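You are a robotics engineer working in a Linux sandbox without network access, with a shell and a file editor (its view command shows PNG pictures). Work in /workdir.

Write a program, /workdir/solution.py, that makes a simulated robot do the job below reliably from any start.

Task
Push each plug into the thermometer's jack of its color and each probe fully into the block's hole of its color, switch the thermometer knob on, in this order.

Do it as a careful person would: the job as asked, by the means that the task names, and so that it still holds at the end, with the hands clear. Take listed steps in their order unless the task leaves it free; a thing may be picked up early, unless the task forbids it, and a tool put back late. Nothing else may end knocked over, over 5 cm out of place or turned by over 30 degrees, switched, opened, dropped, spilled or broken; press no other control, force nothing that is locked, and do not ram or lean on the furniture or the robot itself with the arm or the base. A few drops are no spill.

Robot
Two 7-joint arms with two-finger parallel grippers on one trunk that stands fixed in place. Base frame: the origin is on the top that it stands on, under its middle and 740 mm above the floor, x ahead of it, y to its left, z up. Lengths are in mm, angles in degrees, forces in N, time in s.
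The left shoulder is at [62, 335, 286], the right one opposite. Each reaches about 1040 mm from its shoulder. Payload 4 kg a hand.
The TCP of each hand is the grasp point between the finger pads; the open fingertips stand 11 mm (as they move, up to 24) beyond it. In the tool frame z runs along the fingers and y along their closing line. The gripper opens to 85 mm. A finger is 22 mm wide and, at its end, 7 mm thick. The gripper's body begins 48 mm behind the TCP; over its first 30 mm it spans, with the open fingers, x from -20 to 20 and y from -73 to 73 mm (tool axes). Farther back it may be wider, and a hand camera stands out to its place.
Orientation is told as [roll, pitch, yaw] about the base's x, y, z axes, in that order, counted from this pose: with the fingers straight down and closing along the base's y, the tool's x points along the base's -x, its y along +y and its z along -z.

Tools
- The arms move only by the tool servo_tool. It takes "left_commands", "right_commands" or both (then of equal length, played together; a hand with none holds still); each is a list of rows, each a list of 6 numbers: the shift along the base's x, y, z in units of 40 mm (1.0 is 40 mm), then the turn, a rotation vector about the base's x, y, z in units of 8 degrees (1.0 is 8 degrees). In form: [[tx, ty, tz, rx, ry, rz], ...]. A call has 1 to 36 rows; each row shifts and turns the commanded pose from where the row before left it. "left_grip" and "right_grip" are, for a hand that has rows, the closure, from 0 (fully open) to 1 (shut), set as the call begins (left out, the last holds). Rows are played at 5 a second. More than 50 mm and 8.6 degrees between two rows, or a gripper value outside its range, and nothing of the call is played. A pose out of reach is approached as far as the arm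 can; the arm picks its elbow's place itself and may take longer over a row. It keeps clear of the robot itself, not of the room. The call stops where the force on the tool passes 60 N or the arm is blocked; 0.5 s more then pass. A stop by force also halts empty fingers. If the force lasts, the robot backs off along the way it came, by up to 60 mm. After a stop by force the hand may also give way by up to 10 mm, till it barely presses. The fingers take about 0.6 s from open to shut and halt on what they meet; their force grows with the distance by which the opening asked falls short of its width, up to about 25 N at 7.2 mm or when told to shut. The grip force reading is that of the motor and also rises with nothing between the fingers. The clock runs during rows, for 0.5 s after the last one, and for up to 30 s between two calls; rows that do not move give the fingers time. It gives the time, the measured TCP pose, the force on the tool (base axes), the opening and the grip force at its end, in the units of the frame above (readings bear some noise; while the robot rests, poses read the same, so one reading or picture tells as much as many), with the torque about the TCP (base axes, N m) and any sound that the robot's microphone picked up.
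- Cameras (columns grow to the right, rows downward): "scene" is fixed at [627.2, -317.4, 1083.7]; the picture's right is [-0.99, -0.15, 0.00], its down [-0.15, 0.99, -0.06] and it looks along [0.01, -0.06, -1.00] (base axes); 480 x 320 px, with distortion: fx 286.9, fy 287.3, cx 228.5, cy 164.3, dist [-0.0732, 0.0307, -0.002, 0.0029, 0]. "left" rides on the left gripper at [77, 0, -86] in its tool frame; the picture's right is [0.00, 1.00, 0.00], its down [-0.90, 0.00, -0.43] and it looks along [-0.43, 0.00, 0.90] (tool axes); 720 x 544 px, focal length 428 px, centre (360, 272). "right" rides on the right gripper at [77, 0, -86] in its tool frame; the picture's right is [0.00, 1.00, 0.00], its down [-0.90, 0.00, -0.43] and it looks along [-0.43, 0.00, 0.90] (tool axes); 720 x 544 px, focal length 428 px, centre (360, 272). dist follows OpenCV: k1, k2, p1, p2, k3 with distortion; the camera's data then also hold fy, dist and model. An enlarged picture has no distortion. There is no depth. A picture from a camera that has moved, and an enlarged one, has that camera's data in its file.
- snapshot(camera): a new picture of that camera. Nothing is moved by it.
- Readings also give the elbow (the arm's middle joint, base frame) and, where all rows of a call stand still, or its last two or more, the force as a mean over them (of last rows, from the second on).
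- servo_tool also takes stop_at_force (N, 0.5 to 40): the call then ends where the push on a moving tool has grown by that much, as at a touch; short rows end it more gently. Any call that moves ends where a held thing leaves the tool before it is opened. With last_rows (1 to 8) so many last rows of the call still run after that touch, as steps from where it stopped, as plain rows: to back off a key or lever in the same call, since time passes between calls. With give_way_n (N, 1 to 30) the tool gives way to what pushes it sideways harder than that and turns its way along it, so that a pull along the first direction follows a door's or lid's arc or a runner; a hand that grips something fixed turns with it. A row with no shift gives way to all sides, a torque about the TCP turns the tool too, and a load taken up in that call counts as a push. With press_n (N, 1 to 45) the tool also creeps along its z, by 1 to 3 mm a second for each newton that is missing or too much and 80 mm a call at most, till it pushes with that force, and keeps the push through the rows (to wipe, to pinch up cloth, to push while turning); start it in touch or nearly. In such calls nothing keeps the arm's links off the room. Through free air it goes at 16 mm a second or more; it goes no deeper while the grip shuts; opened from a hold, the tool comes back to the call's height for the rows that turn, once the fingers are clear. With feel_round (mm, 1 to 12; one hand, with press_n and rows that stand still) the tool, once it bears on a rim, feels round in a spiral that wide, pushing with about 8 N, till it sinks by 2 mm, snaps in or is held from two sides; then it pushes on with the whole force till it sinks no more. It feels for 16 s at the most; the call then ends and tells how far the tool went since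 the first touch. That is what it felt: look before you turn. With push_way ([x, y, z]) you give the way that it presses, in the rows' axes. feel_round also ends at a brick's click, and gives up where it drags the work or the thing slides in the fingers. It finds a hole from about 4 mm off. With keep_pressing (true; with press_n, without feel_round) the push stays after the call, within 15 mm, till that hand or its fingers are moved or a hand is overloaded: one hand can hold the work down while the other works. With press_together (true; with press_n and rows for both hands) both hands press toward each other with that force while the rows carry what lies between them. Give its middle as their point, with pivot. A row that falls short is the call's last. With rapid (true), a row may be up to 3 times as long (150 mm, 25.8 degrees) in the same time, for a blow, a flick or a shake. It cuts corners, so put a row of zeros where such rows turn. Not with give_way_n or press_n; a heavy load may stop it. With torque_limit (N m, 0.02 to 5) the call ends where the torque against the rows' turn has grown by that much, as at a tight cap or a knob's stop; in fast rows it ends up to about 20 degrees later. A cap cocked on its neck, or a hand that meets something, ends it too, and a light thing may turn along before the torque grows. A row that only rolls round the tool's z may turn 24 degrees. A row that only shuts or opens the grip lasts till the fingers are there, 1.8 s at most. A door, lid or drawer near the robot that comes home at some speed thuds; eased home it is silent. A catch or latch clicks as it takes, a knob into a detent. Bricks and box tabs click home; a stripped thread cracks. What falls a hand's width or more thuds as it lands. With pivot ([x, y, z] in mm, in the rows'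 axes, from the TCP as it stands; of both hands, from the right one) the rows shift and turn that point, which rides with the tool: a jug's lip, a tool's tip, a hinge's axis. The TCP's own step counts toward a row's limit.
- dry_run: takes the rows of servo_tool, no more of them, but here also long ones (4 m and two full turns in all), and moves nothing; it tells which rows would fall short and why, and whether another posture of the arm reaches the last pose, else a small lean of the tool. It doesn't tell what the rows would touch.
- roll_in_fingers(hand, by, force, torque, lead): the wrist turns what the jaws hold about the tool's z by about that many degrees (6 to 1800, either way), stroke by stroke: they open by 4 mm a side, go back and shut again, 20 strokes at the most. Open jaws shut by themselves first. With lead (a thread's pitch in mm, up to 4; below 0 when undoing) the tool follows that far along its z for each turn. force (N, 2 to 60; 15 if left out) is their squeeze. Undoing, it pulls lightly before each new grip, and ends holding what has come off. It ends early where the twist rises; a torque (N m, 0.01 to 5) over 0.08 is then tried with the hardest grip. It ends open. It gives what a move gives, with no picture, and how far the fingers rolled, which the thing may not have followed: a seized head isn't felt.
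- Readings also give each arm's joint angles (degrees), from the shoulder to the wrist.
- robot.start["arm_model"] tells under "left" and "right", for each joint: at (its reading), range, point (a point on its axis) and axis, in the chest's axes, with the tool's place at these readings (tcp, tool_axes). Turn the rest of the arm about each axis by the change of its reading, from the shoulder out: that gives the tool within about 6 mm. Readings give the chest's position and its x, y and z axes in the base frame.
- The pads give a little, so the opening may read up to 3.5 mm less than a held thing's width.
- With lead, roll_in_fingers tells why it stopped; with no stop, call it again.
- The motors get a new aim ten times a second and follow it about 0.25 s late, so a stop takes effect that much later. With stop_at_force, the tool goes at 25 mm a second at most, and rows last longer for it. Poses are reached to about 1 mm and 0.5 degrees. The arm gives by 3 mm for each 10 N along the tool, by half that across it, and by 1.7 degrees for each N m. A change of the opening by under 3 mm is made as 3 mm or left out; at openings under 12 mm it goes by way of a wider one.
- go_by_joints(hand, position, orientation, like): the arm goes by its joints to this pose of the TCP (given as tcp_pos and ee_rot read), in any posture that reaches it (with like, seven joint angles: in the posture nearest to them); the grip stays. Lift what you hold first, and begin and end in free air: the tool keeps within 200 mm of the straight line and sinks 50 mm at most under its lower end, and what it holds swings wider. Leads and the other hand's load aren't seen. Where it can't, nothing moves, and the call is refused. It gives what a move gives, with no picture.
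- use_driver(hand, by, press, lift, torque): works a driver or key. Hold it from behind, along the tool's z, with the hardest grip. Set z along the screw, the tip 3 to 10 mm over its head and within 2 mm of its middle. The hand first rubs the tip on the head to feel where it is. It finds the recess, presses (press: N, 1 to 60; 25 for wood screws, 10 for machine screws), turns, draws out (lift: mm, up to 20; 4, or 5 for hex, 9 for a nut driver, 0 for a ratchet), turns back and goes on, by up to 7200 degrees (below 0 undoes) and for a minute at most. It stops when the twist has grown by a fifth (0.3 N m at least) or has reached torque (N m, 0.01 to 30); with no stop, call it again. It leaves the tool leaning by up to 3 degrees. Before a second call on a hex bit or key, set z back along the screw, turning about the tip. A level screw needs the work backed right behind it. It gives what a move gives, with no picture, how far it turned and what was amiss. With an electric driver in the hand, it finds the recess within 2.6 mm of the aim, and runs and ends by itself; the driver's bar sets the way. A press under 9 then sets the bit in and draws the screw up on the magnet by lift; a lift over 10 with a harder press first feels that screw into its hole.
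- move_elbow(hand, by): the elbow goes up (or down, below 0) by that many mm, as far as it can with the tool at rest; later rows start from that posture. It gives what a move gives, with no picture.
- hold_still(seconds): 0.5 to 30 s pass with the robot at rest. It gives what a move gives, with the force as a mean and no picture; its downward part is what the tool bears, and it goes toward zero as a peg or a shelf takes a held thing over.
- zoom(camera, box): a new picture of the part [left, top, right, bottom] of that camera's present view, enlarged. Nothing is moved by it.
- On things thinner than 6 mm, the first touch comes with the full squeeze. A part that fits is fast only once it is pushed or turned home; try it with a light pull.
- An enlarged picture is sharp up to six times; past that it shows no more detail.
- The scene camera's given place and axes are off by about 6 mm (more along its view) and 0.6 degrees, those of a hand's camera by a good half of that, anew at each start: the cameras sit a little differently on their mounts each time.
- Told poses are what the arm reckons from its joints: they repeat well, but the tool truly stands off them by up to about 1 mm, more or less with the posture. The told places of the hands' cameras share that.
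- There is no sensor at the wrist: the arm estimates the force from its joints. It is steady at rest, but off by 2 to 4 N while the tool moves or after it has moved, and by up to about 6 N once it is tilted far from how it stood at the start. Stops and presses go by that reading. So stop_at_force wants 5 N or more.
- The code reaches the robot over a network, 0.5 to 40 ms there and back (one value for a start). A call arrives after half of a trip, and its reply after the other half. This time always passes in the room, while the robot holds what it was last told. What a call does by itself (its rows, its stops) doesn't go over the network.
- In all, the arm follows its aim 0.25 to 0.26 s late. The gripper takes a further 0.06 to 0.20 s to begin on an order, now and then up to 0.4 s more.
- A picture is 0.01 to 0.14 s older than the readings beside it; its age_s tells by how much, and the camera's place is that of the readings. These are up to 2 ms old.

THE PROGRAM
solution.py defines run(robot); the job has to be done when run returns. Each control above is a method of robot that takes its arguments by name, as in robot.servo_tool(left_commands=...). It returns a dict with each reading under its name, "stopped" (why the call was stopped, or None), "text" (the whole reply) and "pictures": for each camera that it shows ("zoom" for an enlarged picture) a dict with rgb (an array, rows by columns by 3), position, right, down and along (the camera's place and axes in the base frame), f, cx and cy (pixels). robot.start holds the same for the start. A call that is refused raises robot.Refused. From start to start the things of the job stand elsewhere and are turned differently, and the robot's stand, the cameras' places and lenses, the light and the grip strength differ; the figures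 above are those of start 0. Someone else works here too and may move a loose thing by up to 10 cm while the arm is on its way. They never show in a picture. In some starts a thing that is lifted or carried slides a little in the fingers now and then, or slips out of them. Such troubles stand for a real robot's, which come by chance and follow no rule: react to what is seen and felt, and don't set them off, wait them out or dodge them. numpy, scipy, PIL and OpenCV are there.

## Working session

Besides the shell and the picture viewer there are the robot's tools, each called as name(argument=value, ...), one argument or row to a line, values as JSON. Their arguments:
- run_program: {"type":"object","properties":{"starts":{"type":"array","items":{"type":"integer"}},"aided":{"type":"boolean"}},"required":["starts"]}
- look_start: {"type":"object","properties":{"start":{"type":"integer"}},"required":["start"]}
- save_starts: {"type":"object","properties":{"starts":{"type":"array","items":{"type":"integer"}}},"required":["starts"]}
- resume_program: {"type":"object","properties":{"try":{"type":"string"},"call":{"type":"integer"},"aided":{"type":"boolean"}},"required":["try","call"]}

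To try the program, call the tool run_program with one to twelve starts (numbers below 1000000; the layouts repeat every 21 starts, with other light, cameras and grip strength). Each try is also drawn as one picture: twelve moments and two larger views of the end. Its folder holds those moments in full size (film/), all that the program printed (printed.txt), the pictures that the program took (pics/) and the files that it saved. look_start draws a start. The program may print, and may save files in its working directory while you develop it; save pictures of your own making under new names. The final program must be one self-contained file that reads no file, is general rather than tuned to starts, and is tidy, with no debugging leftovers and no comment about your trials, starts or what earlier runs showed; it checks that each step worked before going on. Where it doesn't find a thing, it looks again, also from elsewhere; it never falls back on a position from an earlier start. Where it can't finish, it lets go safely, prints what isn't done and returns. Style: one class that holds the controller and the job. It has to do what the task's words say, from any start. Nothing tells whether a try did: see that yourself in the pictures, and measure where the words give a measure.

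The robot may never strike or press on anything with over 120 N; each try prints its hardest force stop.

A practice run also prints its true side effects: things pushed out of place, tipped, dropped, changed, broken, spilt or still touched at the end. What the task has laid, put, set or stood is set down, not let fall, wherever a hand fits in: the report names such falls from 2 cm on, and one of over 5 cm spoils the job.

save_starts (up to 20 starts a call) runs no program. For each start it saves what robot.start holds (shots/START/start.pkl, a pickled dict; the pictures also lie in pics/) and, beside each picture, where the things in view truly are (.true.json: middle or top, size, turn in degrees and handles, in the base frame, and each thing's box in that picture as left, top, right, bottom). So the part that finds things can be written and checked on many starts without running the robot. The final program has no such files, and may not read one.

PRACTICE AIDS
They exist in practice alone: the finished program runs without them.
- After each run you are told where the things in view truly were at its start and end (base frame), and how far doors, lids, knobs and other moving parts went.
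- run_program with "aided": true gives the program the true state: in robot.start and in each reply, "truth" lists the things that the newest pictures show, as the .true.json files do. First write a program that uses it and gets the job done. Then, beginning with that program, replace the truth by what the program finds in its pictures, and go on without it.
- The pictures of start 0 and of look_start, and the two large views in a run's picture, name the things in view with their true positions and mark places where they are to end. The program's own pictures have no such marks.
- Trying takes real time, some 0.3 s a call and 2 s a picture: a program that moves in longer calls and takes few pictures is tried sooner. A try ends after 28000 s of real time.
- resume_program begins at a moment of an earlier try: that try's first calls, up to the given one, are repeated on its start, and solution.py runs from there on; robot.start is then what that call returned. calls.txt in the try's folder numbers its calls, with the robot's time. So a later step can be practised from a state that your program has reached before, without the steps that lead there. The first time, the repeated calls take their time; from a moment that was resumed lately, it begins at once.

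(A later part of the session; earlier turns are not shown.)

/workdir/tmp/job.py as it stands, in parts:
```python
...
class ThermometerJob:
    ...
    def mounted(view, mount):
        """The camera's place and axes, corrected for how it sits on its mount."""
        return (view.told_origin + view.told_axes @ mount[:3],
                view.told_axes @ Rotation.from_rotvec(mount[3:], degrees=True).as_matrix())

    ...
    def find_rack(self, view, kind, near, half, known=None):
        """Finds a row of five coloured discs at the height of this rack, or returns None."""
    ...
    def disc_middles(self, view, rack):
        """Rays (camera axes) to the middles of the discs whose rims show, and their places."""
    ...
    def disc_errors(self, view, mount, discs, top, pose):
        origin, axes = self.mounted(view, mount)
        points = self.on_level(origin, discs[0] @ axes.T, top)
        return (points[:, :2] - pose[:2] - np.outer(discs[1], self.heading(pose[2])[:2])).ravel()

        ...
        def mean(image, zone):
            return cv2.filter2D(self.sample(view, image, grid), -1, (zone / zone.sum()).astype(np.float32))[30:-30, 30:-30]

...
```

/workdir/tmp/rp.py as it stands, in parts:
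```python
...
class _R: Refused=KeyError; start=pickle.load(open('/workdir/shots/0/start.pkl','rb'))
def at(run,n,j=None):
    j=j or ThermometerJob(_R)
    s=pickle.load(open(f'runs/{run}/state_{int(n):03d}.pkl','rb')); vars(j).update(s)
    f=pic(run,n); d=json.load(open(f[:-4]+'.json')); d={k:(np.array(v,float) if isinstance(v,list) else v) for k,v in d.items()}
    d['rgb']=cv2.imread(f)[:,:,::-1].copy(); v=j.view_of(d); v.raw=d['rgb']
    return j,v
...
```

View /workdir/tmp/a.png

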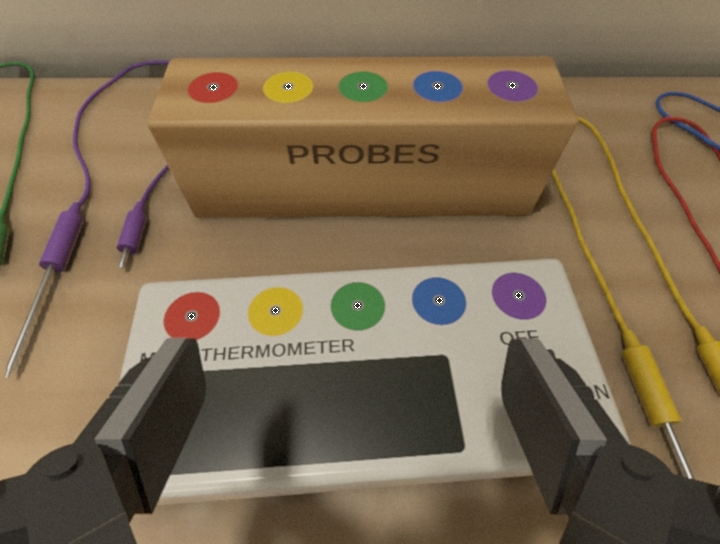

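```bash
cd /workdir && export PYTHONPATH=$PYTHONPATH:tmp; cat > tmp/t76.py <<'E'
from rp import *
import rp
np.set_printoptions(precision=2)
M=rp._R.start['arm_model']['right']; chest=np.array(rp._R.start['chest position'])
def fk(q):
    R=np.eye(3); t=np.zeros(3); A=[];P=[]
    for ax,pt,a0,a in zip(M['axis'],M['point'],M['at'],q):
        ax=R@np.array(ax); pt=R@(np.array(pt)+chest)+t; A.append(ax);P.append(pt)
        r=Rotation.from_rotvec(ax/np.linalg.norm(ax)*np.radians(a-a0)).as_matrix(); R=r@R; t=r@(t-pt)+pt
    return np.array(A),np.array(P),R@(np.array(M['tcp'])+chest)+t
def joints(run):
    Q={};q=None
    for l in open(f'runs/{run}/log.txt'):
        m=re.search(r' q \[([^]]*)\]',l)
        if m: q=np.array(m[1].split(),float)
        m=re.match(r' +#(\d+) (snap|zoom)',l)
        if m: Q[int(m[1])]=q
    return Q
def load(run,count):
  ns=sorted(int(f.split('_')[-1][:-4]) for f in glob.glob(f'runs/{run}/state_*.pkl')); Q=joints(run)
  j6,_=at(run,ns[6]); S=[]
  for n in ns[:count]:
    j,v=at(run,n); j.racks=dict(j6.racks); j.mount=np.zeros(6); v.origin,v.axes=j.mounted(v,j.mount); v.A,v.P,t=fk(Q[n])
    for k,r in j.racks.items():
        f=j.find_rack(v,k,r.centre,20,r)
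        if f:
            d=j.disc_middles(v,f)
            if len(d[1]): S.append((n,v,f,d))
  return j,j6,S
if __name__=='__main__':
 for run in sys.argv[1:]:
  j,j6,S=load(run,8)
  for sig in (1e-4,0.3):
    def err(x,pr=0):
        e=[]
        for n,v,r,(rays,pl) in S:
            w=np.radians(x[12:])[:,None]*v.A; R=Rotation.from_rotvec(w.sum(0)).as_matrix()
            u=Record(told_origin=v.told_origin+np.cross(w,v.told_origin-v.P).sum(0),told_axes=R@v.told_axes)
            i=int(r.kind=='probe'); e.append(j.disc_errors(u,x[:6],(rays,pl),r.top,x[6+3*i:9+3*i]))
        return np.concatenate(e+[x[:3]/3*.3,x[3:6]/.25*.3,x[12:]/sig*.3])
    x0=np.r_[np.zeros(6),[*j6.racks['plug'].centre[:2],j6.racks['plug'].yaw],[*j6.racks['probe'].centre[:2],j6.racks['probe'].yaw],np.zeros(7)]
    f=least_squares(err,x0); print(run,f.x[:6],f.x[12:],np.sqrt(np.mean(f.fun[:-13]**2)).round(2))
E
python3 tmp/t76.py 036_start47 036_start60 036_start53 036_start61; python3 -c "
import pickle;print(pickle.load(open('/workdir/shots/0/start.pkl','rb'))['arm_model']['right'])"
```

```text
036_start47 [-0.79  2.65  3.24  0.12  0.32 -0.23] [-0. -0.  0. -0. -0.  0.  0.] 1.35
036_start47 [ 1.51  1.1   0.34 -0.21  0.16  0.13] [-0.01  0.11  0.45 -0.09 -0.06  0.01  0.24] 0.09
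036_start60 [-1.89  3.6   4.85  0.    0.2  -0.19] [-0.  0. -0.  0. -0. -0. -0.] 0.22
036_start60 [-3.02  2.74  4.92 -0.19  0.31 -0.03] [ 0.    0.03 -0.01 -0.05 -0.04 -0.07  0.14] 0.11
036_start53 [-1.9   1.25  0.36 -0.05  0.03  0.18] [-0. -0.  0. -0. -0. -0. -0.] 0.21
036_start53 [-2.03  0.83  0.62 -0.14  0.1   0.11] [-0.   -0.07  0.03  0.01 -0.02 -0.06 -0.1 ] 0.1
036_start61 [ 3.19  1.45  2.86 -0.46  0.09 -0.1 ] [-0. -0.  0. -0. -0.  0.  0.] 0.17
036_start61 [ 3.13  1.91  2.47 -0.38  0.11 -0.12] [-0.    0.04  0.03  0.01 -0.03  0.05 -0.  ] 0.12
{'at': [-7.89, 14.21, 32.43, 82.54, -7.48, 85.38, -139.79], 'range': [[-175.0, 175.0], [-126.0, 126.0], [-175.0, 175.0], [2.0, 145.0], [-175.0, 175.0], [-117.0, 117.0], [-175.0, 175.0]], 'point': [[60.0, -330.0, -128.3], [59.3, -335.3, 0.0], [109.5, -348.7, 204.0], [164.7, -350.9, 407.1], [327.6, -480.0, 389.7], [408.4, -547.9, 381.3], [408.5, -548.1, 213.8]], 'axis': [[0.0, 0.0, 1.0], [0.1373, 0.9905, 0.0], [-0.2431, 0.0337, -0.9694], [0.6309, 0.7647, -0.1316], [-0.7622, 0.6425, 0.0795], [0.6444, 0.7647, -0.0019], [0.0005, 0.0021, 1.0]], 'slides': [False, False, False, False, False, False, False], 'tcp': [408.4, -548.4, 71.8], 'tool_axes': [[-1.0, -0.0016, 0.0005], [-0.0016, 1.0, -0.0021], [-0.0005, -0.0021, -1.0]]}
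```

```bash
cd /workdir && cat src/a_head.py src/a2_init.py src/b_geom.py src/c_see.py
```

```text
"""Plugs five leads into a thermometer, stands their probes in a block and switches it on.

The right arm does the work and finds everything with its hand camera. A plug or probe (a
"part") is gripped from above with the hand leaning toward its cord, so that it can be stood
upright with the hand clear of the work. A part that lies out of reach for that grip is first
fetched and laid down in front of the thermometer. Lengths are in mm and angles in degrees.
"""
from collections import Counter
from contextlib import suppress
from itertools import product
from types import SimpleNamespace as Record

import cv2
import numpy as np
from scipy.optimize import least_squares
from scipy.spatial.transform import Rotation

UP = np.array([0.0, 0.0, 1.0])


class ThermometerJob:
    # Each colour's hue, its tolerance and its vividness, in log-chroma.
    COLOURS = {"red": (8, 26, 0.62), "yellow": (265, 32, 0.42), "green": (200, 36, 0.50),
               "blue": (132, 28, 0.40), "purple": (70, 32, 0.50)}
    # Blurred against wood, these colours pass through grey and lose so many pixels at an edge.
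    THINNING = {"blue": 0.7}
    # The parts: radius and half length of the body, length of the pin or needle, the depth down to
    # which that is loose in its socket, and the height of the rear end over the rack when the
    # part is home, as seen and as felt.
    PARTS = {"plug": Record(radius=6.0, half=14.0, pin=14.0, loose=3.0, height=28.5, felt=27.3),
             "probe": Record(radius=7.0, half=20.0, pin=70.0, loose=22.0, height=39.2, felt=39.2)}
    # Length of the cone in which a needle ends.
    POINT = 5.0
    # Thermometer and block: height, and reach in front of and behind the row of sockets.
    RACKS = {"plug": Record(top=34.0, front=84.0, back=20.0),
             "probe": Record(top=80.0, front=30.0, back=30.0)}
    RACK_HALF, SOCKET_STEP, DISC_RADIUS = 115.0, 42.0, 14.0
    KNOB_PLACE, KNOB_TOP = (78.0, -52.0), 53.0
    TABLE_DEPTH = 425.0
    # How far apart a lead's ends may be with its cord slack, and how high the parts are carried.
    SLACK_REACH, CARRY_HEIGHT = 255.0, {"plug": 110.0, "probe": 190.0}
    # How far a row lowers a tip that feels its way; a probe tilts in the pads if it lands hard.
    FEELING_STEP = {"plug": 3.0, "probe": 1.2}
    # The hand camera and the middle of the pads, in the tool frame.
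    CAMERA, PADS = np.array([77.0, 0.0, -86.0]), np.array([0.0, 0.0, 14.0])
    # A part that sticks in its socket is rocked through these tilts: away from the hand, and sideways.
    ROCKING = ((1.5, 0), (4, 0), (7, 0), (2, 2.5), (2, -2.5), (-2, 0), (-5, 0), (1.5, 0))

    class Setback(Exception):
        """A step did not work out and has to be tried afresh."""

    def __init__(self, robot):
        self.robot = robot
        model = robot.start["arm_model"]["right"]
        joints = np.array(model["point"] + [model["tcp"]]) + robot.start["chest position"]
        self.shoulder = np.array([*joints[0, :2], joints[1, 2]])
        self.upper, self.fore, self.hand = np.linalg.norm(np.diff(joints[1::2], axis=0), axis=1)
        self.mount = np.zeros(6)
        self.table, self.span, self.overview = None, None, []
        self.held, self.held_width, self.source, self.upward, self.heard = None, 0.0, None, None, set()
        self.racks, self.loose, self.missed = {}, {}, []
        self.seated, self.proud, self.from_right = set(), set(), set()
        self.pulls, self.switched_on = Counter(), False
        self.troubles = self.Setback, robot.Refused, ValueError
        self.read(robot.start)

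    # ------------------------------------------------------------------ geometry

    @staticmethod
    def unit(vector):
        return vector / np.linalg.norm(vector, axis=-1, keepdims=True)

    @staticmethod
    def heading(angle):
        angle = np.radians(angle)
        return np.stack([np.cos(angle), np.sin(angle), np.zeros_like(angle)], -1)

    @staticmethod
    def bearing(vector):
        return float(np.degrees(np.arctan2(vector[1], vector[0])))

    @staticmethod
    def wrap(angle):
        return (angle + 180) % 360 - 180

    @staticmethod
    def turn(axis, angle):
        return Rotation.from_rotvec(np.radians(angle) * np.asarray(axis, float)).as_matrix()

    @staticmethod
    def angle_between(a, b):
        return float(np.degrees(np.arctan2(np.linalg.norm(np.cross(a, b)), a @ b)))

    @staticmethod
    def leaning(axis, side, lean):
        """Tool axes for a hand on `side` of a rod, leaning toward `axis`, its camera's side."""
        cos, sin = np.cos(np.radians(lean)), np.sin(np.radians(lean))
        x, z = axis * cos - side * sin, -side * cos - axis * sin
        return np.stack([x, np.cross(z, x), z], 1)

    def on_rack(self, rack, along, behind=0.0):
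        """A point of a rack's top, measured from the middle of its row of sockets."""
        return rack.centre + along * self.heading(rack.yaw) + behind * self.heading(rack.yaw + 90)

    def socket(self, rack, colour):
        return self.on_rack(rack, (rack.order.index(colour) - 2) * self.SOCKET_STEP)

    # ------------------------------------------------------------------ pictures

    def view_of(self, picture):
        """A picture with its camera, a soft mask for each colour and the fingers' shadow."""
        rgb = cv2.GaussianBlur(picture["rgb"].astype(np.float32), (0, 0), 0.7) + 6
        red, blue = np.log(rgb[..., 0] / rgb[..., 1]), np.log(rgb[..., 2] / rgb[..., 1])
        wood = np.clip((0.35 * red - 0.6 * blue) / 0.4825, 0, 1)
        vivid = np.hypot(red - 0.35 * wood, blue + 0.6 * wood)
        hue = np.degrees(np.arctan2(blue + 0.3, red - 0.2))
        masks = {name: np.clip((vivid / level - 0.3) / 0.7, 0, 1)
                 * (np.abs(self.wrap(hue - middle)) < width)
                 for name, (middle, width, level) in self.COLOURS.items()}
        rows, columns = np.indices(red.shape) + 0.5
        rays = self.unit(np.dstack([columns - picture["cx"], rows - picture["cy"],
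                                    np.full(red.shape, picture["f"])]))
        told = np.stack([picture[name] for name in ("right", "down", "along")], 1)
        view = Record(rgb=np.sqrt(rgb), shade=np.log(rgb.mean(2)), masks=masks, rays=rays,
                      f=picture["f"], middle=np.array([picture["cx"], picture["cy"]]) - 0.5,
                      told_origin=np.array(picture["position"]), told_axes=told,
                      tool=(self.tcp, self.axes))
        view.origin, view.axes = self.mounted(view, self.mount)
        in_tool = rays @ (self.axes.T @ view.axes).T
        origin = (view.origin - self.tcp) @ self.axes
        hidden = np.zeros(red.shape, bool)
        for face in (12.0, 4.0, -4.0, -12.0):
            reach = (face - origin[0]) / np.minimum(in_tool[..., 0], -1e-3)
            y, z = (origin[k] + reach * in_tool[..., k] for k in (1, 2))
            beside, behind = np.abs(y) - self.opening / 2, self.finger_reach(self.opening) - z
            hidden |= (behind > -1) & (beside > -0.7) & ((beside < 17) | (behind > 32 + face))
        view.open = (~hidden).astype(np.float32)
        return view

    @staticmethod
    def finger_reach(opening):
        """How far the fingertips stand beyond the TCP."""
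        return float(np.interp(opening, [12, 34, 60, 85], [24, 23.3, 19, 11]))

    @staticmethod
    def mounted(view, mount):
        """The camera's place and axes, corrected for how it sits on its mount."""
        return (view.told_origin + view.told_axes @ mount[:3],
                view.told_axes @ Rotation.from_rotvec(mount[3:], degrees=True).as_matrix())

    @staticmethod
    def project(view, points):
        local = (points - view.origin) @ view.axes
        return view.f * local[..., :2] / np.maximum(local[..., 2:], 1.0) + view.middle

    def sample(self, view, image, points):
        """The image's values at a two-dimensional array of points in the room."""
        pixels = np.clip(self.project(view, points), -9, 9999).astype(np.float32)
        return cv2.remap(image, pixels[..., 0], pixels[..., 1], cv2.INTER_LINEAR)

    def plane_grid(self, centre, half, step=1.0, yaw=0.0):
        """A level square of points; columns run along `yaw` and rows to its left."""
        span = np.arange(-half, half + step / 2, step)
        return (centre + span[None, :, None] * self.heading(yaw)
                + span[:, None, None] * self.heading(yaw + 90))

    @staticmethod
    def on_level(origin, rays, height):
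        return origin + rays * ((height - origin[2]) / np.minimum(rays[..., 2:], -1e-3))

    # ------------------------------------------------------------------ thermometer and block

    def find_rack(self, view, kind, near, half, known=None):
        """Finds a row of five coloured discs at the height of this rack, or returns None."""
        size, step = self.RACKS[kind], 2.0
        grid = self.plane_grid(np.array([near[0], near[1], size.top]), half + 100, step)
        radius = np.hypot(*np.mgrid[-10:11, -10:11]) * step
        inside, ring = (radius > 5) & (radius < 13), (radius > 15.5) & (radius < 20)
        kernel = (inside / inside.sum() - ring / ring.sum()).astype(np.float32)
        discs = {name: cv2.filter2D(self.sample(view, mask * view.open, grid), -1, kernel)
                 for name, mask in view.masks.items()}
        slots = [discs[name] for name in known.order] if known else [np.max(list(discs.values()), 0)] * 5
        facing = self.bearing(near - self.shoulder) - 90
        best, count = (0.0,), len(grid) - 100
        for yaw in known.yaw + np.arange(-30, 31, 1.5) if known else facing + np.arange(-90, 90, 1.5):
            shifts = np.round(50 + np.outer(np.arange(-2, 3), self.heading(yaw)[:2])
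                              * self.SOCKET_STEP / step).astype(int)
            total = sum(disc[y:y + count, x:x + count] for disc, (x, y) in zip(slots, shifts))
            y, x = np.unravel_index(total.argmax(), total.shape)
            if total[y, x] > best[0]:
                best = total[y, x], yaw, grid[y + 50, x + 50], shifts + (x, y)
        if best[0] < (1.9 if known else 3.5):
            return None
        order = known.order if known else [max(discs, key=lambda name: discs[name][y, x])
                                           for x, y in best[3]]
        if len(set(order)) < 5:
            return None
        return Record(kind=kind, centre=best[2], yaw=float(best[1]), order=order, **vars(size))

    def disc_middles(self, view, rack):
        """Rays (camera axes) to the middles of the discs whose rims show, and their places."""
        spokes = self.heading(np.arange(0, 360, 7.5))
        radii = self.DISC_RADIUS + np.arange(-4.875, 4, 0.25)
        rays, places = [], []
        for slot, colour in enumerate(rack.order):
            centre = self.socket(rack, colour)
            clear = view.open - sum(mask for name, mask in view.masks.items() if name != colour)
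            for _ in range(3):
                points = centre + spokes[:, None] * radii[None, :, None]
                profile = self.sample(view, view.masks[colour], points)
                level = profile[:, :4].mean(1)
                good = ((level > 0.6) & (profile[:, -4:].mean(1) < 0.15)
                        & (self.sample(view, clear, points).min(1) > 0.6))
                if good.sum() < 12:
                    break
                edge = 0.25 * np.minimum(profile[good] / level[good, None], 1).sum(1) - 4.5
                fit = least_squares(lambda x: np.append(spokes[good, :2] @ x[:2] + x[2] - edge, x[2] / 2),
                                    np.zeros(3), loss="cauchy", f_scale=0.3)
                centre = centre + [*fit.x[:2], 0]
            if good.sum() >= 24 and np.sum(np.abs(fit.fun) < 0.5) >= 22:
                rays.append((centre - view.origin) @ view.axes)
                places.append((slot - 2) * self.SOCKET_STEP)
        return np.reshape(rays, (-1, 3)), np.array(places)

    def disc_errors(self, view, mount, discs, top, pose):
        origin, axes = self.mounted(view, mount)
        points = self.on_level(origin, discs[0] @ axes.T, top)
        return (points[:, :2] - pose[:2] - np.outer(discs[1], self.heading(pose[2])[:2])).ravel()

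    def refine_rack(self, view, rack):
        """The rack fitted to the rims of its discs, or None where too few of them show."""
        discs = self.disc_middles(view, rack)
        if len(discs[1]) < 2:
            return None
        fit = least_squares(lambda pose: self.disc_errors(view, self.mount, discs, rack.top, pose),
                            [*rack.centre[:2], rack.yaw], loss="soft_l1", f_scale=0.4)
        misses = np.sort(np.linalg.norm(fit.fun.reshape(-1, 2), axis=1))
        if misses[-2 if len(misses) > 3 else -1] > 0.7 + 0.008 * np.ptp(discs[1]):
            return None
        return Record(**{**vars(rack), "centre": np.array([*fit.x[:2], rack.top]), "yaw": fit.x[2]})

    def calibrate(self, sightings):
        """Fits the camera's mount to (view, rack) pairs seen from several sides."""
        kinds = list(self.RACKS)
        discs = [self.disc_middles(view, rack) for view, rack in sightings]
        racks = {rack.kind: rack for _, rack in sightings}

        def errors(x):
            poses = dict(zip(kinds, x[6:].reshape(2, 3)))
            return np.concatenate([self.disc_errors(view, x[:6], seen, rack.top, poses[rack.kind])
                                   for (view, rack), seen in zip(sightings, discs)]
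                                  + [x[:3] / 3.0, x[3:6] / 0.25])

        start = np.concatenate([self.mount] + [[*racks[kind].centre[:2], racks[kind].yaw]
                                               for kind in kinds])
        fit = least_squares(errors, start)
        return fit.x[:6], float(np.sqrt(np.mean(fit.fun[:-6] ** 2)))

    def find_table(self, view, rack):
        """The table's front edge: the longest step from dark to bright before the thermometer."""
        best = (0.0,)
        for yaw in rack.yaw + np.arange(-25, 25.1, 0.5):
            grid = self.plane_grid(rack.centre * (1, 1, 0), 330, 3.0, yaw)[:72]
            seen = self.sample(view, view.open, grid) > 0.99
            strip = self.sample(view, view.shade, grid)
            steps = (np.clip(strip[2:] - strip[:-2], -0.5, 0.5) * (seen[2:] & seen[:-2])).sum(1)
            if steps.max() > best[0]:
                best = steps.max(), yaw, grid[steps.argmax() + 1, 110]
        if best[0] < 12:
            return None
        return Record(yaw=best[1], front=best[2], along=self.heading(best[1]),
                      inward=self.heading(best[1] + 90))

    # ------------------------------------------------------------------ plugs and probes

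    def outside(self, origin, rays, part, pin=False):
        """How far each ray passes outside a part's coloured outline, or that of its pin."""
        size = self.PARTS[part.kind]
        offset, cos = origin - part.centre, rays @ part.axis
        sin = np.sqrt(np.maximum(1 - cos ** 2, 1e-6))
< truncated lines 282-297 >
..., max(1, int(0.6 * view.f / distance))
        window = np.s_[max(y - half, 0):max(y + half, 0):stride, max(x - half, 0):max(x + half, 0):stride]
        rays = view.rays[window].reshape(-1, 3) @ view.axes.T
        others = sum(mask[window] for name, mask in view.masks.items() if name != part.colour)
        keep = ((view.open[window] - others).ravel() > 0.6) & (self.outside(view.origin, rays, part) < margin)
        for rack in self.racks.values():
            keep &= np.linalg.norm(self.on_level(view.origin, rays, rack.top) - self.socket(rack, part.colour),
                                   axis=1) > self.DISC_RADIUS + 1
        return Record(origin=view.origin, rays=rays[keep], pixel=distance / view.f, stride=stride,
                      values=view.masks[part.colour][window].ravel()[keep])

    def fit_outline(self, views, shape, spread):
        """Fits shape(x), a part, to its colour in the views; x stays within about `spread` of 0.

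        The part comes back with its misfit (0 is perfect), the share of it that was in view and
        the share of it in which its colour was missing.
        """
        x = np.zeros(len(spread))
        for blur in (1.5, 0.0):
            patches = [self.patch(view, shape(x), 3 + 3 * blur) for view in views]

            def cover(patch, part):
                gap = self.outside(patch.origin, patch.rays, part) + self.THINNING.get(part.colour, 0) * patch.pixel
                return 0.5 - 0.5 * np.tanh(gap / (2 * max(blur, 0.55 * patch.pixel)))

            def errors(x):
                part = shape(x)
                return np.concatenate([(cover(p, part) - p.values) * p.pixel * p.stride for p in patches]
                                      + [0.5 * x / spread])

            x = least_squares(errors, x, max_nfev=20, xtol=1e-3, ftol=1e-4, method="lm").x
        part = shape(x)
        patches = [self.patch(view, part, 5) for view in views]
        models = [cover(patch, part) for patch in patches]
        part.misfit = max(float(np.sum((model - patch.values) ** 2) + 1) / (model.sum() + 1)
                          for model, patch in zip(models, patches))
        part.missing = max(float(model @ (1 - patch.values) + 1) / (model.sum() + 1)
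                           for model, patch in zip(models, patches))
        half = self.PARTS[part.kind].half
        line = part.centre + np.linspace(-half - 3, half + 14, 12)[None, :, None] * part.axis
        part.seen = min(float(self.sample(view, view.open, line).mean()) for view in views)
        return part

    def fit_lying(self, views, part, free):
        """Refines a part's pose; its height and slope are `free` only with two views or more."""
        yaw, slope = self.bearing(part.axis), np.degrees(np.arcsin(part.axis[2]))

        def shape(x):
            rise = np.radians(slope + x[4])
            return Record(colour=part.colour, kind=part.kind, centre=part.centre + x[:3],
                          axis=self.heading(yaw + x[3]) * np.cos(rise) + UP * np.sin(rise))

        spread = np.array([20, 20, 10, 40, 20] if free else [20, 20, 0.05, 40, 0.1])
        return self.fit_outline(views, shape, spread)

    def fit_anyhow(self, views, part):
        """A part fitted to several views: lying as given, or else raised and sloping."""
        flat, guesses = self.fit_lying(views, part, False), [part]
        if flat.misfit > 0.3:
            ray = (views[0].origin - part.centre) / (views[0].origin - part.centre)[2]
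            guesses += [Record(colour=part.colour, kind=part.kind, centre=part.centre + rise * ray,
                               axis=self.unit(self.heading(self.bearing(part.axis)) + slope * UP))
                        for rise, slope in product((-15, 0, 15, 30, 50, 70, 90), (-0.6, 0, 0.6))]
        size = self.PARTS[part.kind]
        raised = [fit for fit in (self.fit_lying(views, guess, True) for guess in guesses)
                  if fit.centre[2] > size.radius + size.half * abs(fit.axis[2]) - 2 and fit.misfit < flat.misfit - 0.04]
        return min([flat] + raised, key=lambda fit: fit.misfit)

    def within(self, rack, points, margin=0.0):
        """Whether points lie over a rack."""
        offset = points - rack.centre
        behind = offset @ self.heading(rack.yaw + 90)
        return ((np.abs(offset @ self.heading(rack.yaw)) < self.RACK_HALF + margin)
                & (behind > -rack.front - margin) & (behind < rack.back + margin))

    def seated_part(self, colour, kind):
        centre = self.socket(self.racks[kind], colour) + self.PARTS[kind].half * UP
        return Record(colour=colour, kind=kind, centre=centre, axis=UP)

    def find_parts(self, view, colour, limit=0.25):
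        """The plugs and probes of a colour that lie loose in the view and fit within a limit,
        best fit first."""
        rays = view.rays @ view.axes.T
        mask = (view.masks[colour] * view.open > 0.45) & (rays[..., 2] < -0.25)
        for kind, rack in self.racks.items():
            on_top = self.on_level(view.origin, rays[mask], rack.top)
            loose = np.linalg.norm(on_top - self.socket(rack, colour), axis=1) > self.DISC_RADIUS + 2
            if (colour, kind) in self.seated:
                loose &= self.outside(view.origin, rays[mask], self.seated_part(colour, kind)) > 2.5
            mask[mask] = loose
        mask = cv2.morphologyEx(mask.astype(np.uint8), cv2.MORPH_CLOSE, np.ones((3, 3), np.uint8))
        pixel = (view.origin[2] - 6) / np.maximum(-rays[..., 2], 0.25) / view.f
        width = cv2.distanceTransform(mask, cv2.DIST_L2, 5) * pixel
        count, labels = cv2.connectedComponents((width > 3.9).astype(np.uint8))
        found = []
        for label in range(1, count):
            blob = rays[labels == label]
            floor = 0.0
            for rack in self.racks.values():
                if self.within(rack, self.on_level(view.origin, blob.mean(0), rack.top + 6)):
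                    floor = rack.top
            points = self.on_level(view.origin, blob, floor + 6.5)
            centre = points.mean(0)
            inward = (centre - self.table.front) @ self.table.inward
            if (len(points) < 8 or width[labels == label].max() > 11
                    or not -15 < inward < self.TABLE_DEPTH + 15 or np.ptp(points, axis=0).max() > 80):
                continue
            axis = np.linalg.eigh(np.cov(points.T))[1][:, 2]
            guesses = [Record(colour=colour, kind=kind, axis=self.heading(self.bearing(axis) + flip),
                              centre=np.array([*centre[:2], floor + size.radius]))
                       for (kind, size), flip in product(self.PARTS.items(), (0, 180))
                       if (colour, kind) not in self.seated]
            fits = [self.fit_lying([view], guess, False) for guess in guesses]
            found += sorted((fit for fit in fits if fit.seen > 0.95), key=lambda fit: fit.misfit)[:1]
        return sorted((part for part in found if part.misfit < limit), key=lambda part: part.misfit)

    def fit_held(self, first, second, hole):
        """The held part, in the room, fitted to two views with different things behind it.

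        Its body is the colour that both views share, and what changes between them lies behind
        it. Its rear face is brighter than its side. A needle shows against the disc round `hole`.
        """
        part, axes = self.in_room(self.held, second.tool), second.tool[1]
        size, origin = self.PARTS[part.kind], second.origin
        ways = np.stack([part.axis, axes[:, 1], np.cross(part.axis, axes[:, 1])])
        scale = np.linalg.norm(part.centre - origin) / second.f
        body = np.minimum(1.5 * np.minimum(first.masks[part.colour], second.masks[part.colour]), 1)
        change = np.linalg.norm(2 * np.log(first.rgb / second.rgb), axis=2)
        # Between the pads the body mirrors the fingers, so colour that is missing counts little
        # unless something behind it shows there. The cord does not count at all.
        behind = 0.2 + 0.8 * np.clip((change - 0.5) / 0.4, 0, 1)
        thick = cv2.morphologyEx(body, cv2.MORPH_OPEN, cv2.getStructuringElement(cv2.MORPH_ELLIPSE, (21, 21)))
        thick[int(self.project(second, part.centre + size.half * part.axis)[1]):] = 1
        window = np.s_[190:450:2, 310:410]
        free = ((second.open > 0) & (body < thick + 0.3))[window]
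        rays, body, behind = second.rays[window][free] @ second.axes.T, body[window][free], behind[window][free]
        disc = self.plane_grid(hole, 12.5, 0.5)
        radius = np.linalg.norm(disc - hole, axis=2)
        others = sum(mask for name, mask in second.masks.items() if name != part.colour)
        shown = ((radius > 3.8) & (radius < 12.5) & (self.sample(second, second.open - others, disc) > 0.7)
                 & (part.kind == "probe"))
        disc_rays = self.unit(disc - origin)[shown]
        bare = 1 - self.sample(second, second.masks[part.colour], disc)[shown]
        arc = np.radians(np.arange(-50, 51, 10))[:, None]
        shades = {soft: cv2.GaussianBlur(first.shade + second.shade, (0, 0), 1.5 * soft) / 2 for soft in (1.5, 0.5)}

        def shape(x):
            axis = self.unit(self.turn(axes[:, 1], x[3]) @ part.axis + np.radians(x[4]) * axes[:, 1])
            return Record(colour=part.colour, kind=part.kind, axis=axis,
                          centre=part.centre + x[:3] @ ways + size.half / 2 * (part.axis - axis))

        def errors(x, soft, keep):
            trial = shape(x)
            miss = 0.5 - 0.5 * np.tanh(self.outside(origin, rays[keep], trial) / soft) - body[keep]
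            miss *= np.where(miss > 0, behind[keep], 1.0)
            needle = 0.5 - 0.5 * np.tanh(self.outside(origin, disc_rays, trial, True) / soft) - bare
            spokes = np.cos(arc) * np.cross(axes[:, 1], trial.axis) + np.sin(arc) * axes[:, 1]
            rim = trial.centre + (size.half - 0.7) * trial.axis + np.stack(
                [(size.radius + step) * spokes for step in (-0.5 - soft / 2, 0.5 + soft / 2)])
            face, side = self.sample(second, shades[soft], rim)
            return np.concatenate([1.4 * scale * miss, 0.5 * needle, 2 * np.exp(2 * np.minimum(side - face, 0)),
                                   np.arcsinh(x / (2.5, 2.0, 1.0, 5.0, 0.7))])

        fits = []
        for slide, pitch in product((0, -8, 8), (0, -6, 6, -15, 15, -28, 28)):
            x = np.array([slide, 0, 0, pitch, 0], float)
            for soft, margin in ((1.5, 9), (0.5, 3)):
                keep = self.outside(origin, rays, shape(x)) < margin
                x = least_squares(lambda y: errors(x + y - 1, soft, keep), np.ones(5), method="lm", diff_step=0.1,
                                  max_nfev=70, xtol=1e-3, ftol=1e-3).x + x - 1
            fits.append((np.sum(errors(x, 0.5, np.s_[:]) ** 2), *x))
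        misfit, *x = min(fits)
        return Record(**vars(shape(np.array(x))), misfit=misfit)

    def find_hole(self, view, colour, near, reach):
        """The middle of a socket's dark hole in its bright rim, or None where it does not show."""
        step = 0.2
        grid = self.plane_grid(near, reach + 6, step)
        radius = np.hypot(*np.mgrid[-30:31, -30:31]) * step

        def mean(image, zone):
            return cv2.filter2D(self.sample(view, image, grid), -1, (zone / zone.sum()).astype(np.float32))[30:-30, 30:-30]

        contrast = mean(view.shade, (radius > 2.3) & (radius < 2.9)) - mean(view.shade, radius < 1.8)
        disc = mean(view.masks[colour], radius > 4) * mean(1 - view.masks[colour], radius < 2.8)
        y, x = np.unravel_index((contrast + disc).argmax(), disc.shape)
        return grid[y + 30, x + 30] if contrast[y, x] > 0.3 and disc[y, x] > 0.3 else None

    def find_point(self, view, part):
        """How far a needle's point, seen against its disc, is off its expected place; None if unseen."""
        sight = self.unit(self.tip(part) - view.origin)
        onward = self.unit(sight * (sight @ part.axis) - part.axis)
        ways = np.stack([onward, np.cross(sight, onward)])
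        arc = np.radians(np.arange(-90, 91, 10))
        spokes = np.c_[np.cos(arc), np.sin(arc)] @ ways
        steps = np.mgrid[-8:8.1:0.2, -2.4:2.5:0.2].reshape(2, -1).T @ ways
        centres = (self.tip(part) + self.POINT * part.axis + steps)[:, None]
        scores = np.mean([(self.sample(view, view.masks[part.colour], centres + (2 + gap) * spokes)
                           - self.sample(view, view.masks[part.colour], centres + (2 - gap) * spokes)).mean(1)
                          for gap in (0.3, 0.7)], 0)
        step = steps[scores.argmax()]
        return step - sight * step[2] / sight[2] if scores.max() > 0.5 else None

    def standing_out(self, view, colour, kind):
        """About how far a part stands out of its socket, by its rear end; None if it is not there."""
        size = self.PARTS[kind]
        steps = np.mgrid[-1.4:1.5:0.7, -1.4:1.5:0.7, -2:size.pin + 1:0.5].reshape(3, -1).T
        end = self.socket(self.racks[kind], colour) + (size.height - 0.7) * UP
        across = self.unit(np.cross(UP, view.origin - end))
        arc = np.radians(np.r_[-145:146:10])
        spokes = np.outer(np.cos(arc), np.cross(across, UP)) + np.outer(np.sin(arc), across)
        inner = np.vstack([end + (size.radius - 0.9) * spokes] + [
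            end + rise * UP + side * width * across for side in (-1, 1) for rise, width in ((7, 2.2), (9, 1.8))])
        outer = inner + 1.6 * np.vstack([spokes, -across, -across, across, across])
        inner, outer = inner + steps[:, None], outer + steps[:, None]
        edge = np.linalg.norm(self.sample(view, view.rgb, inner) - self.sample(view, view.rgb, outer), axis=2)
        inside, around = (self.sample(view, view.masks[colour], points) for points in (inner, outer))
        scores = (inside * (np.minimum(edge / 5, 1) + 1 - around)).mean(1) / 2 - 0.003 * np.sum(steps[:, :2] ** 2, 1)
        return float(steps[scores.argmax(), 2]) if scores.max() > 0.28 else None

    def arch_side(self, view):
        """To which side the held part's cord arches: 1 for the picture's right, -1 for its left."""
        part = self.in_room(self.held, view.tool)
        x, y = self.project(view, part.centre + (self.PARTS[part.kind].half + 8) * part.axis).astype(int)
        mask = (view.masks[part.colour] * view.open > 0.5).astype(np.uint8)
        near = cv2.morphologyEx(mask, cv2.MORPH_OPEN, np.ones((5, 5), np.uint8))[:y + 50]
        return 1 if near[:, x + 25:].sum() > near[:, :x - 25].sum() else -1

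    def cord_near(self, view, colour, hole, radius):
        """The colour of another lead's cord that shows within a radius of a hole; None if none."""
        grid = self.plane_grid(hole + 1.5 * UP, radius + 0.5, 0.5)
        near = grid[np.linalg.norm(grid - hole, axis=2) < radius][None]
        count, other = max((np.sum(self.sample(view, mask * view.open, near) > 0.7), name)
                           for name, mask in view.masks.items() if name != colour)
        return other if count > 30 else None
```

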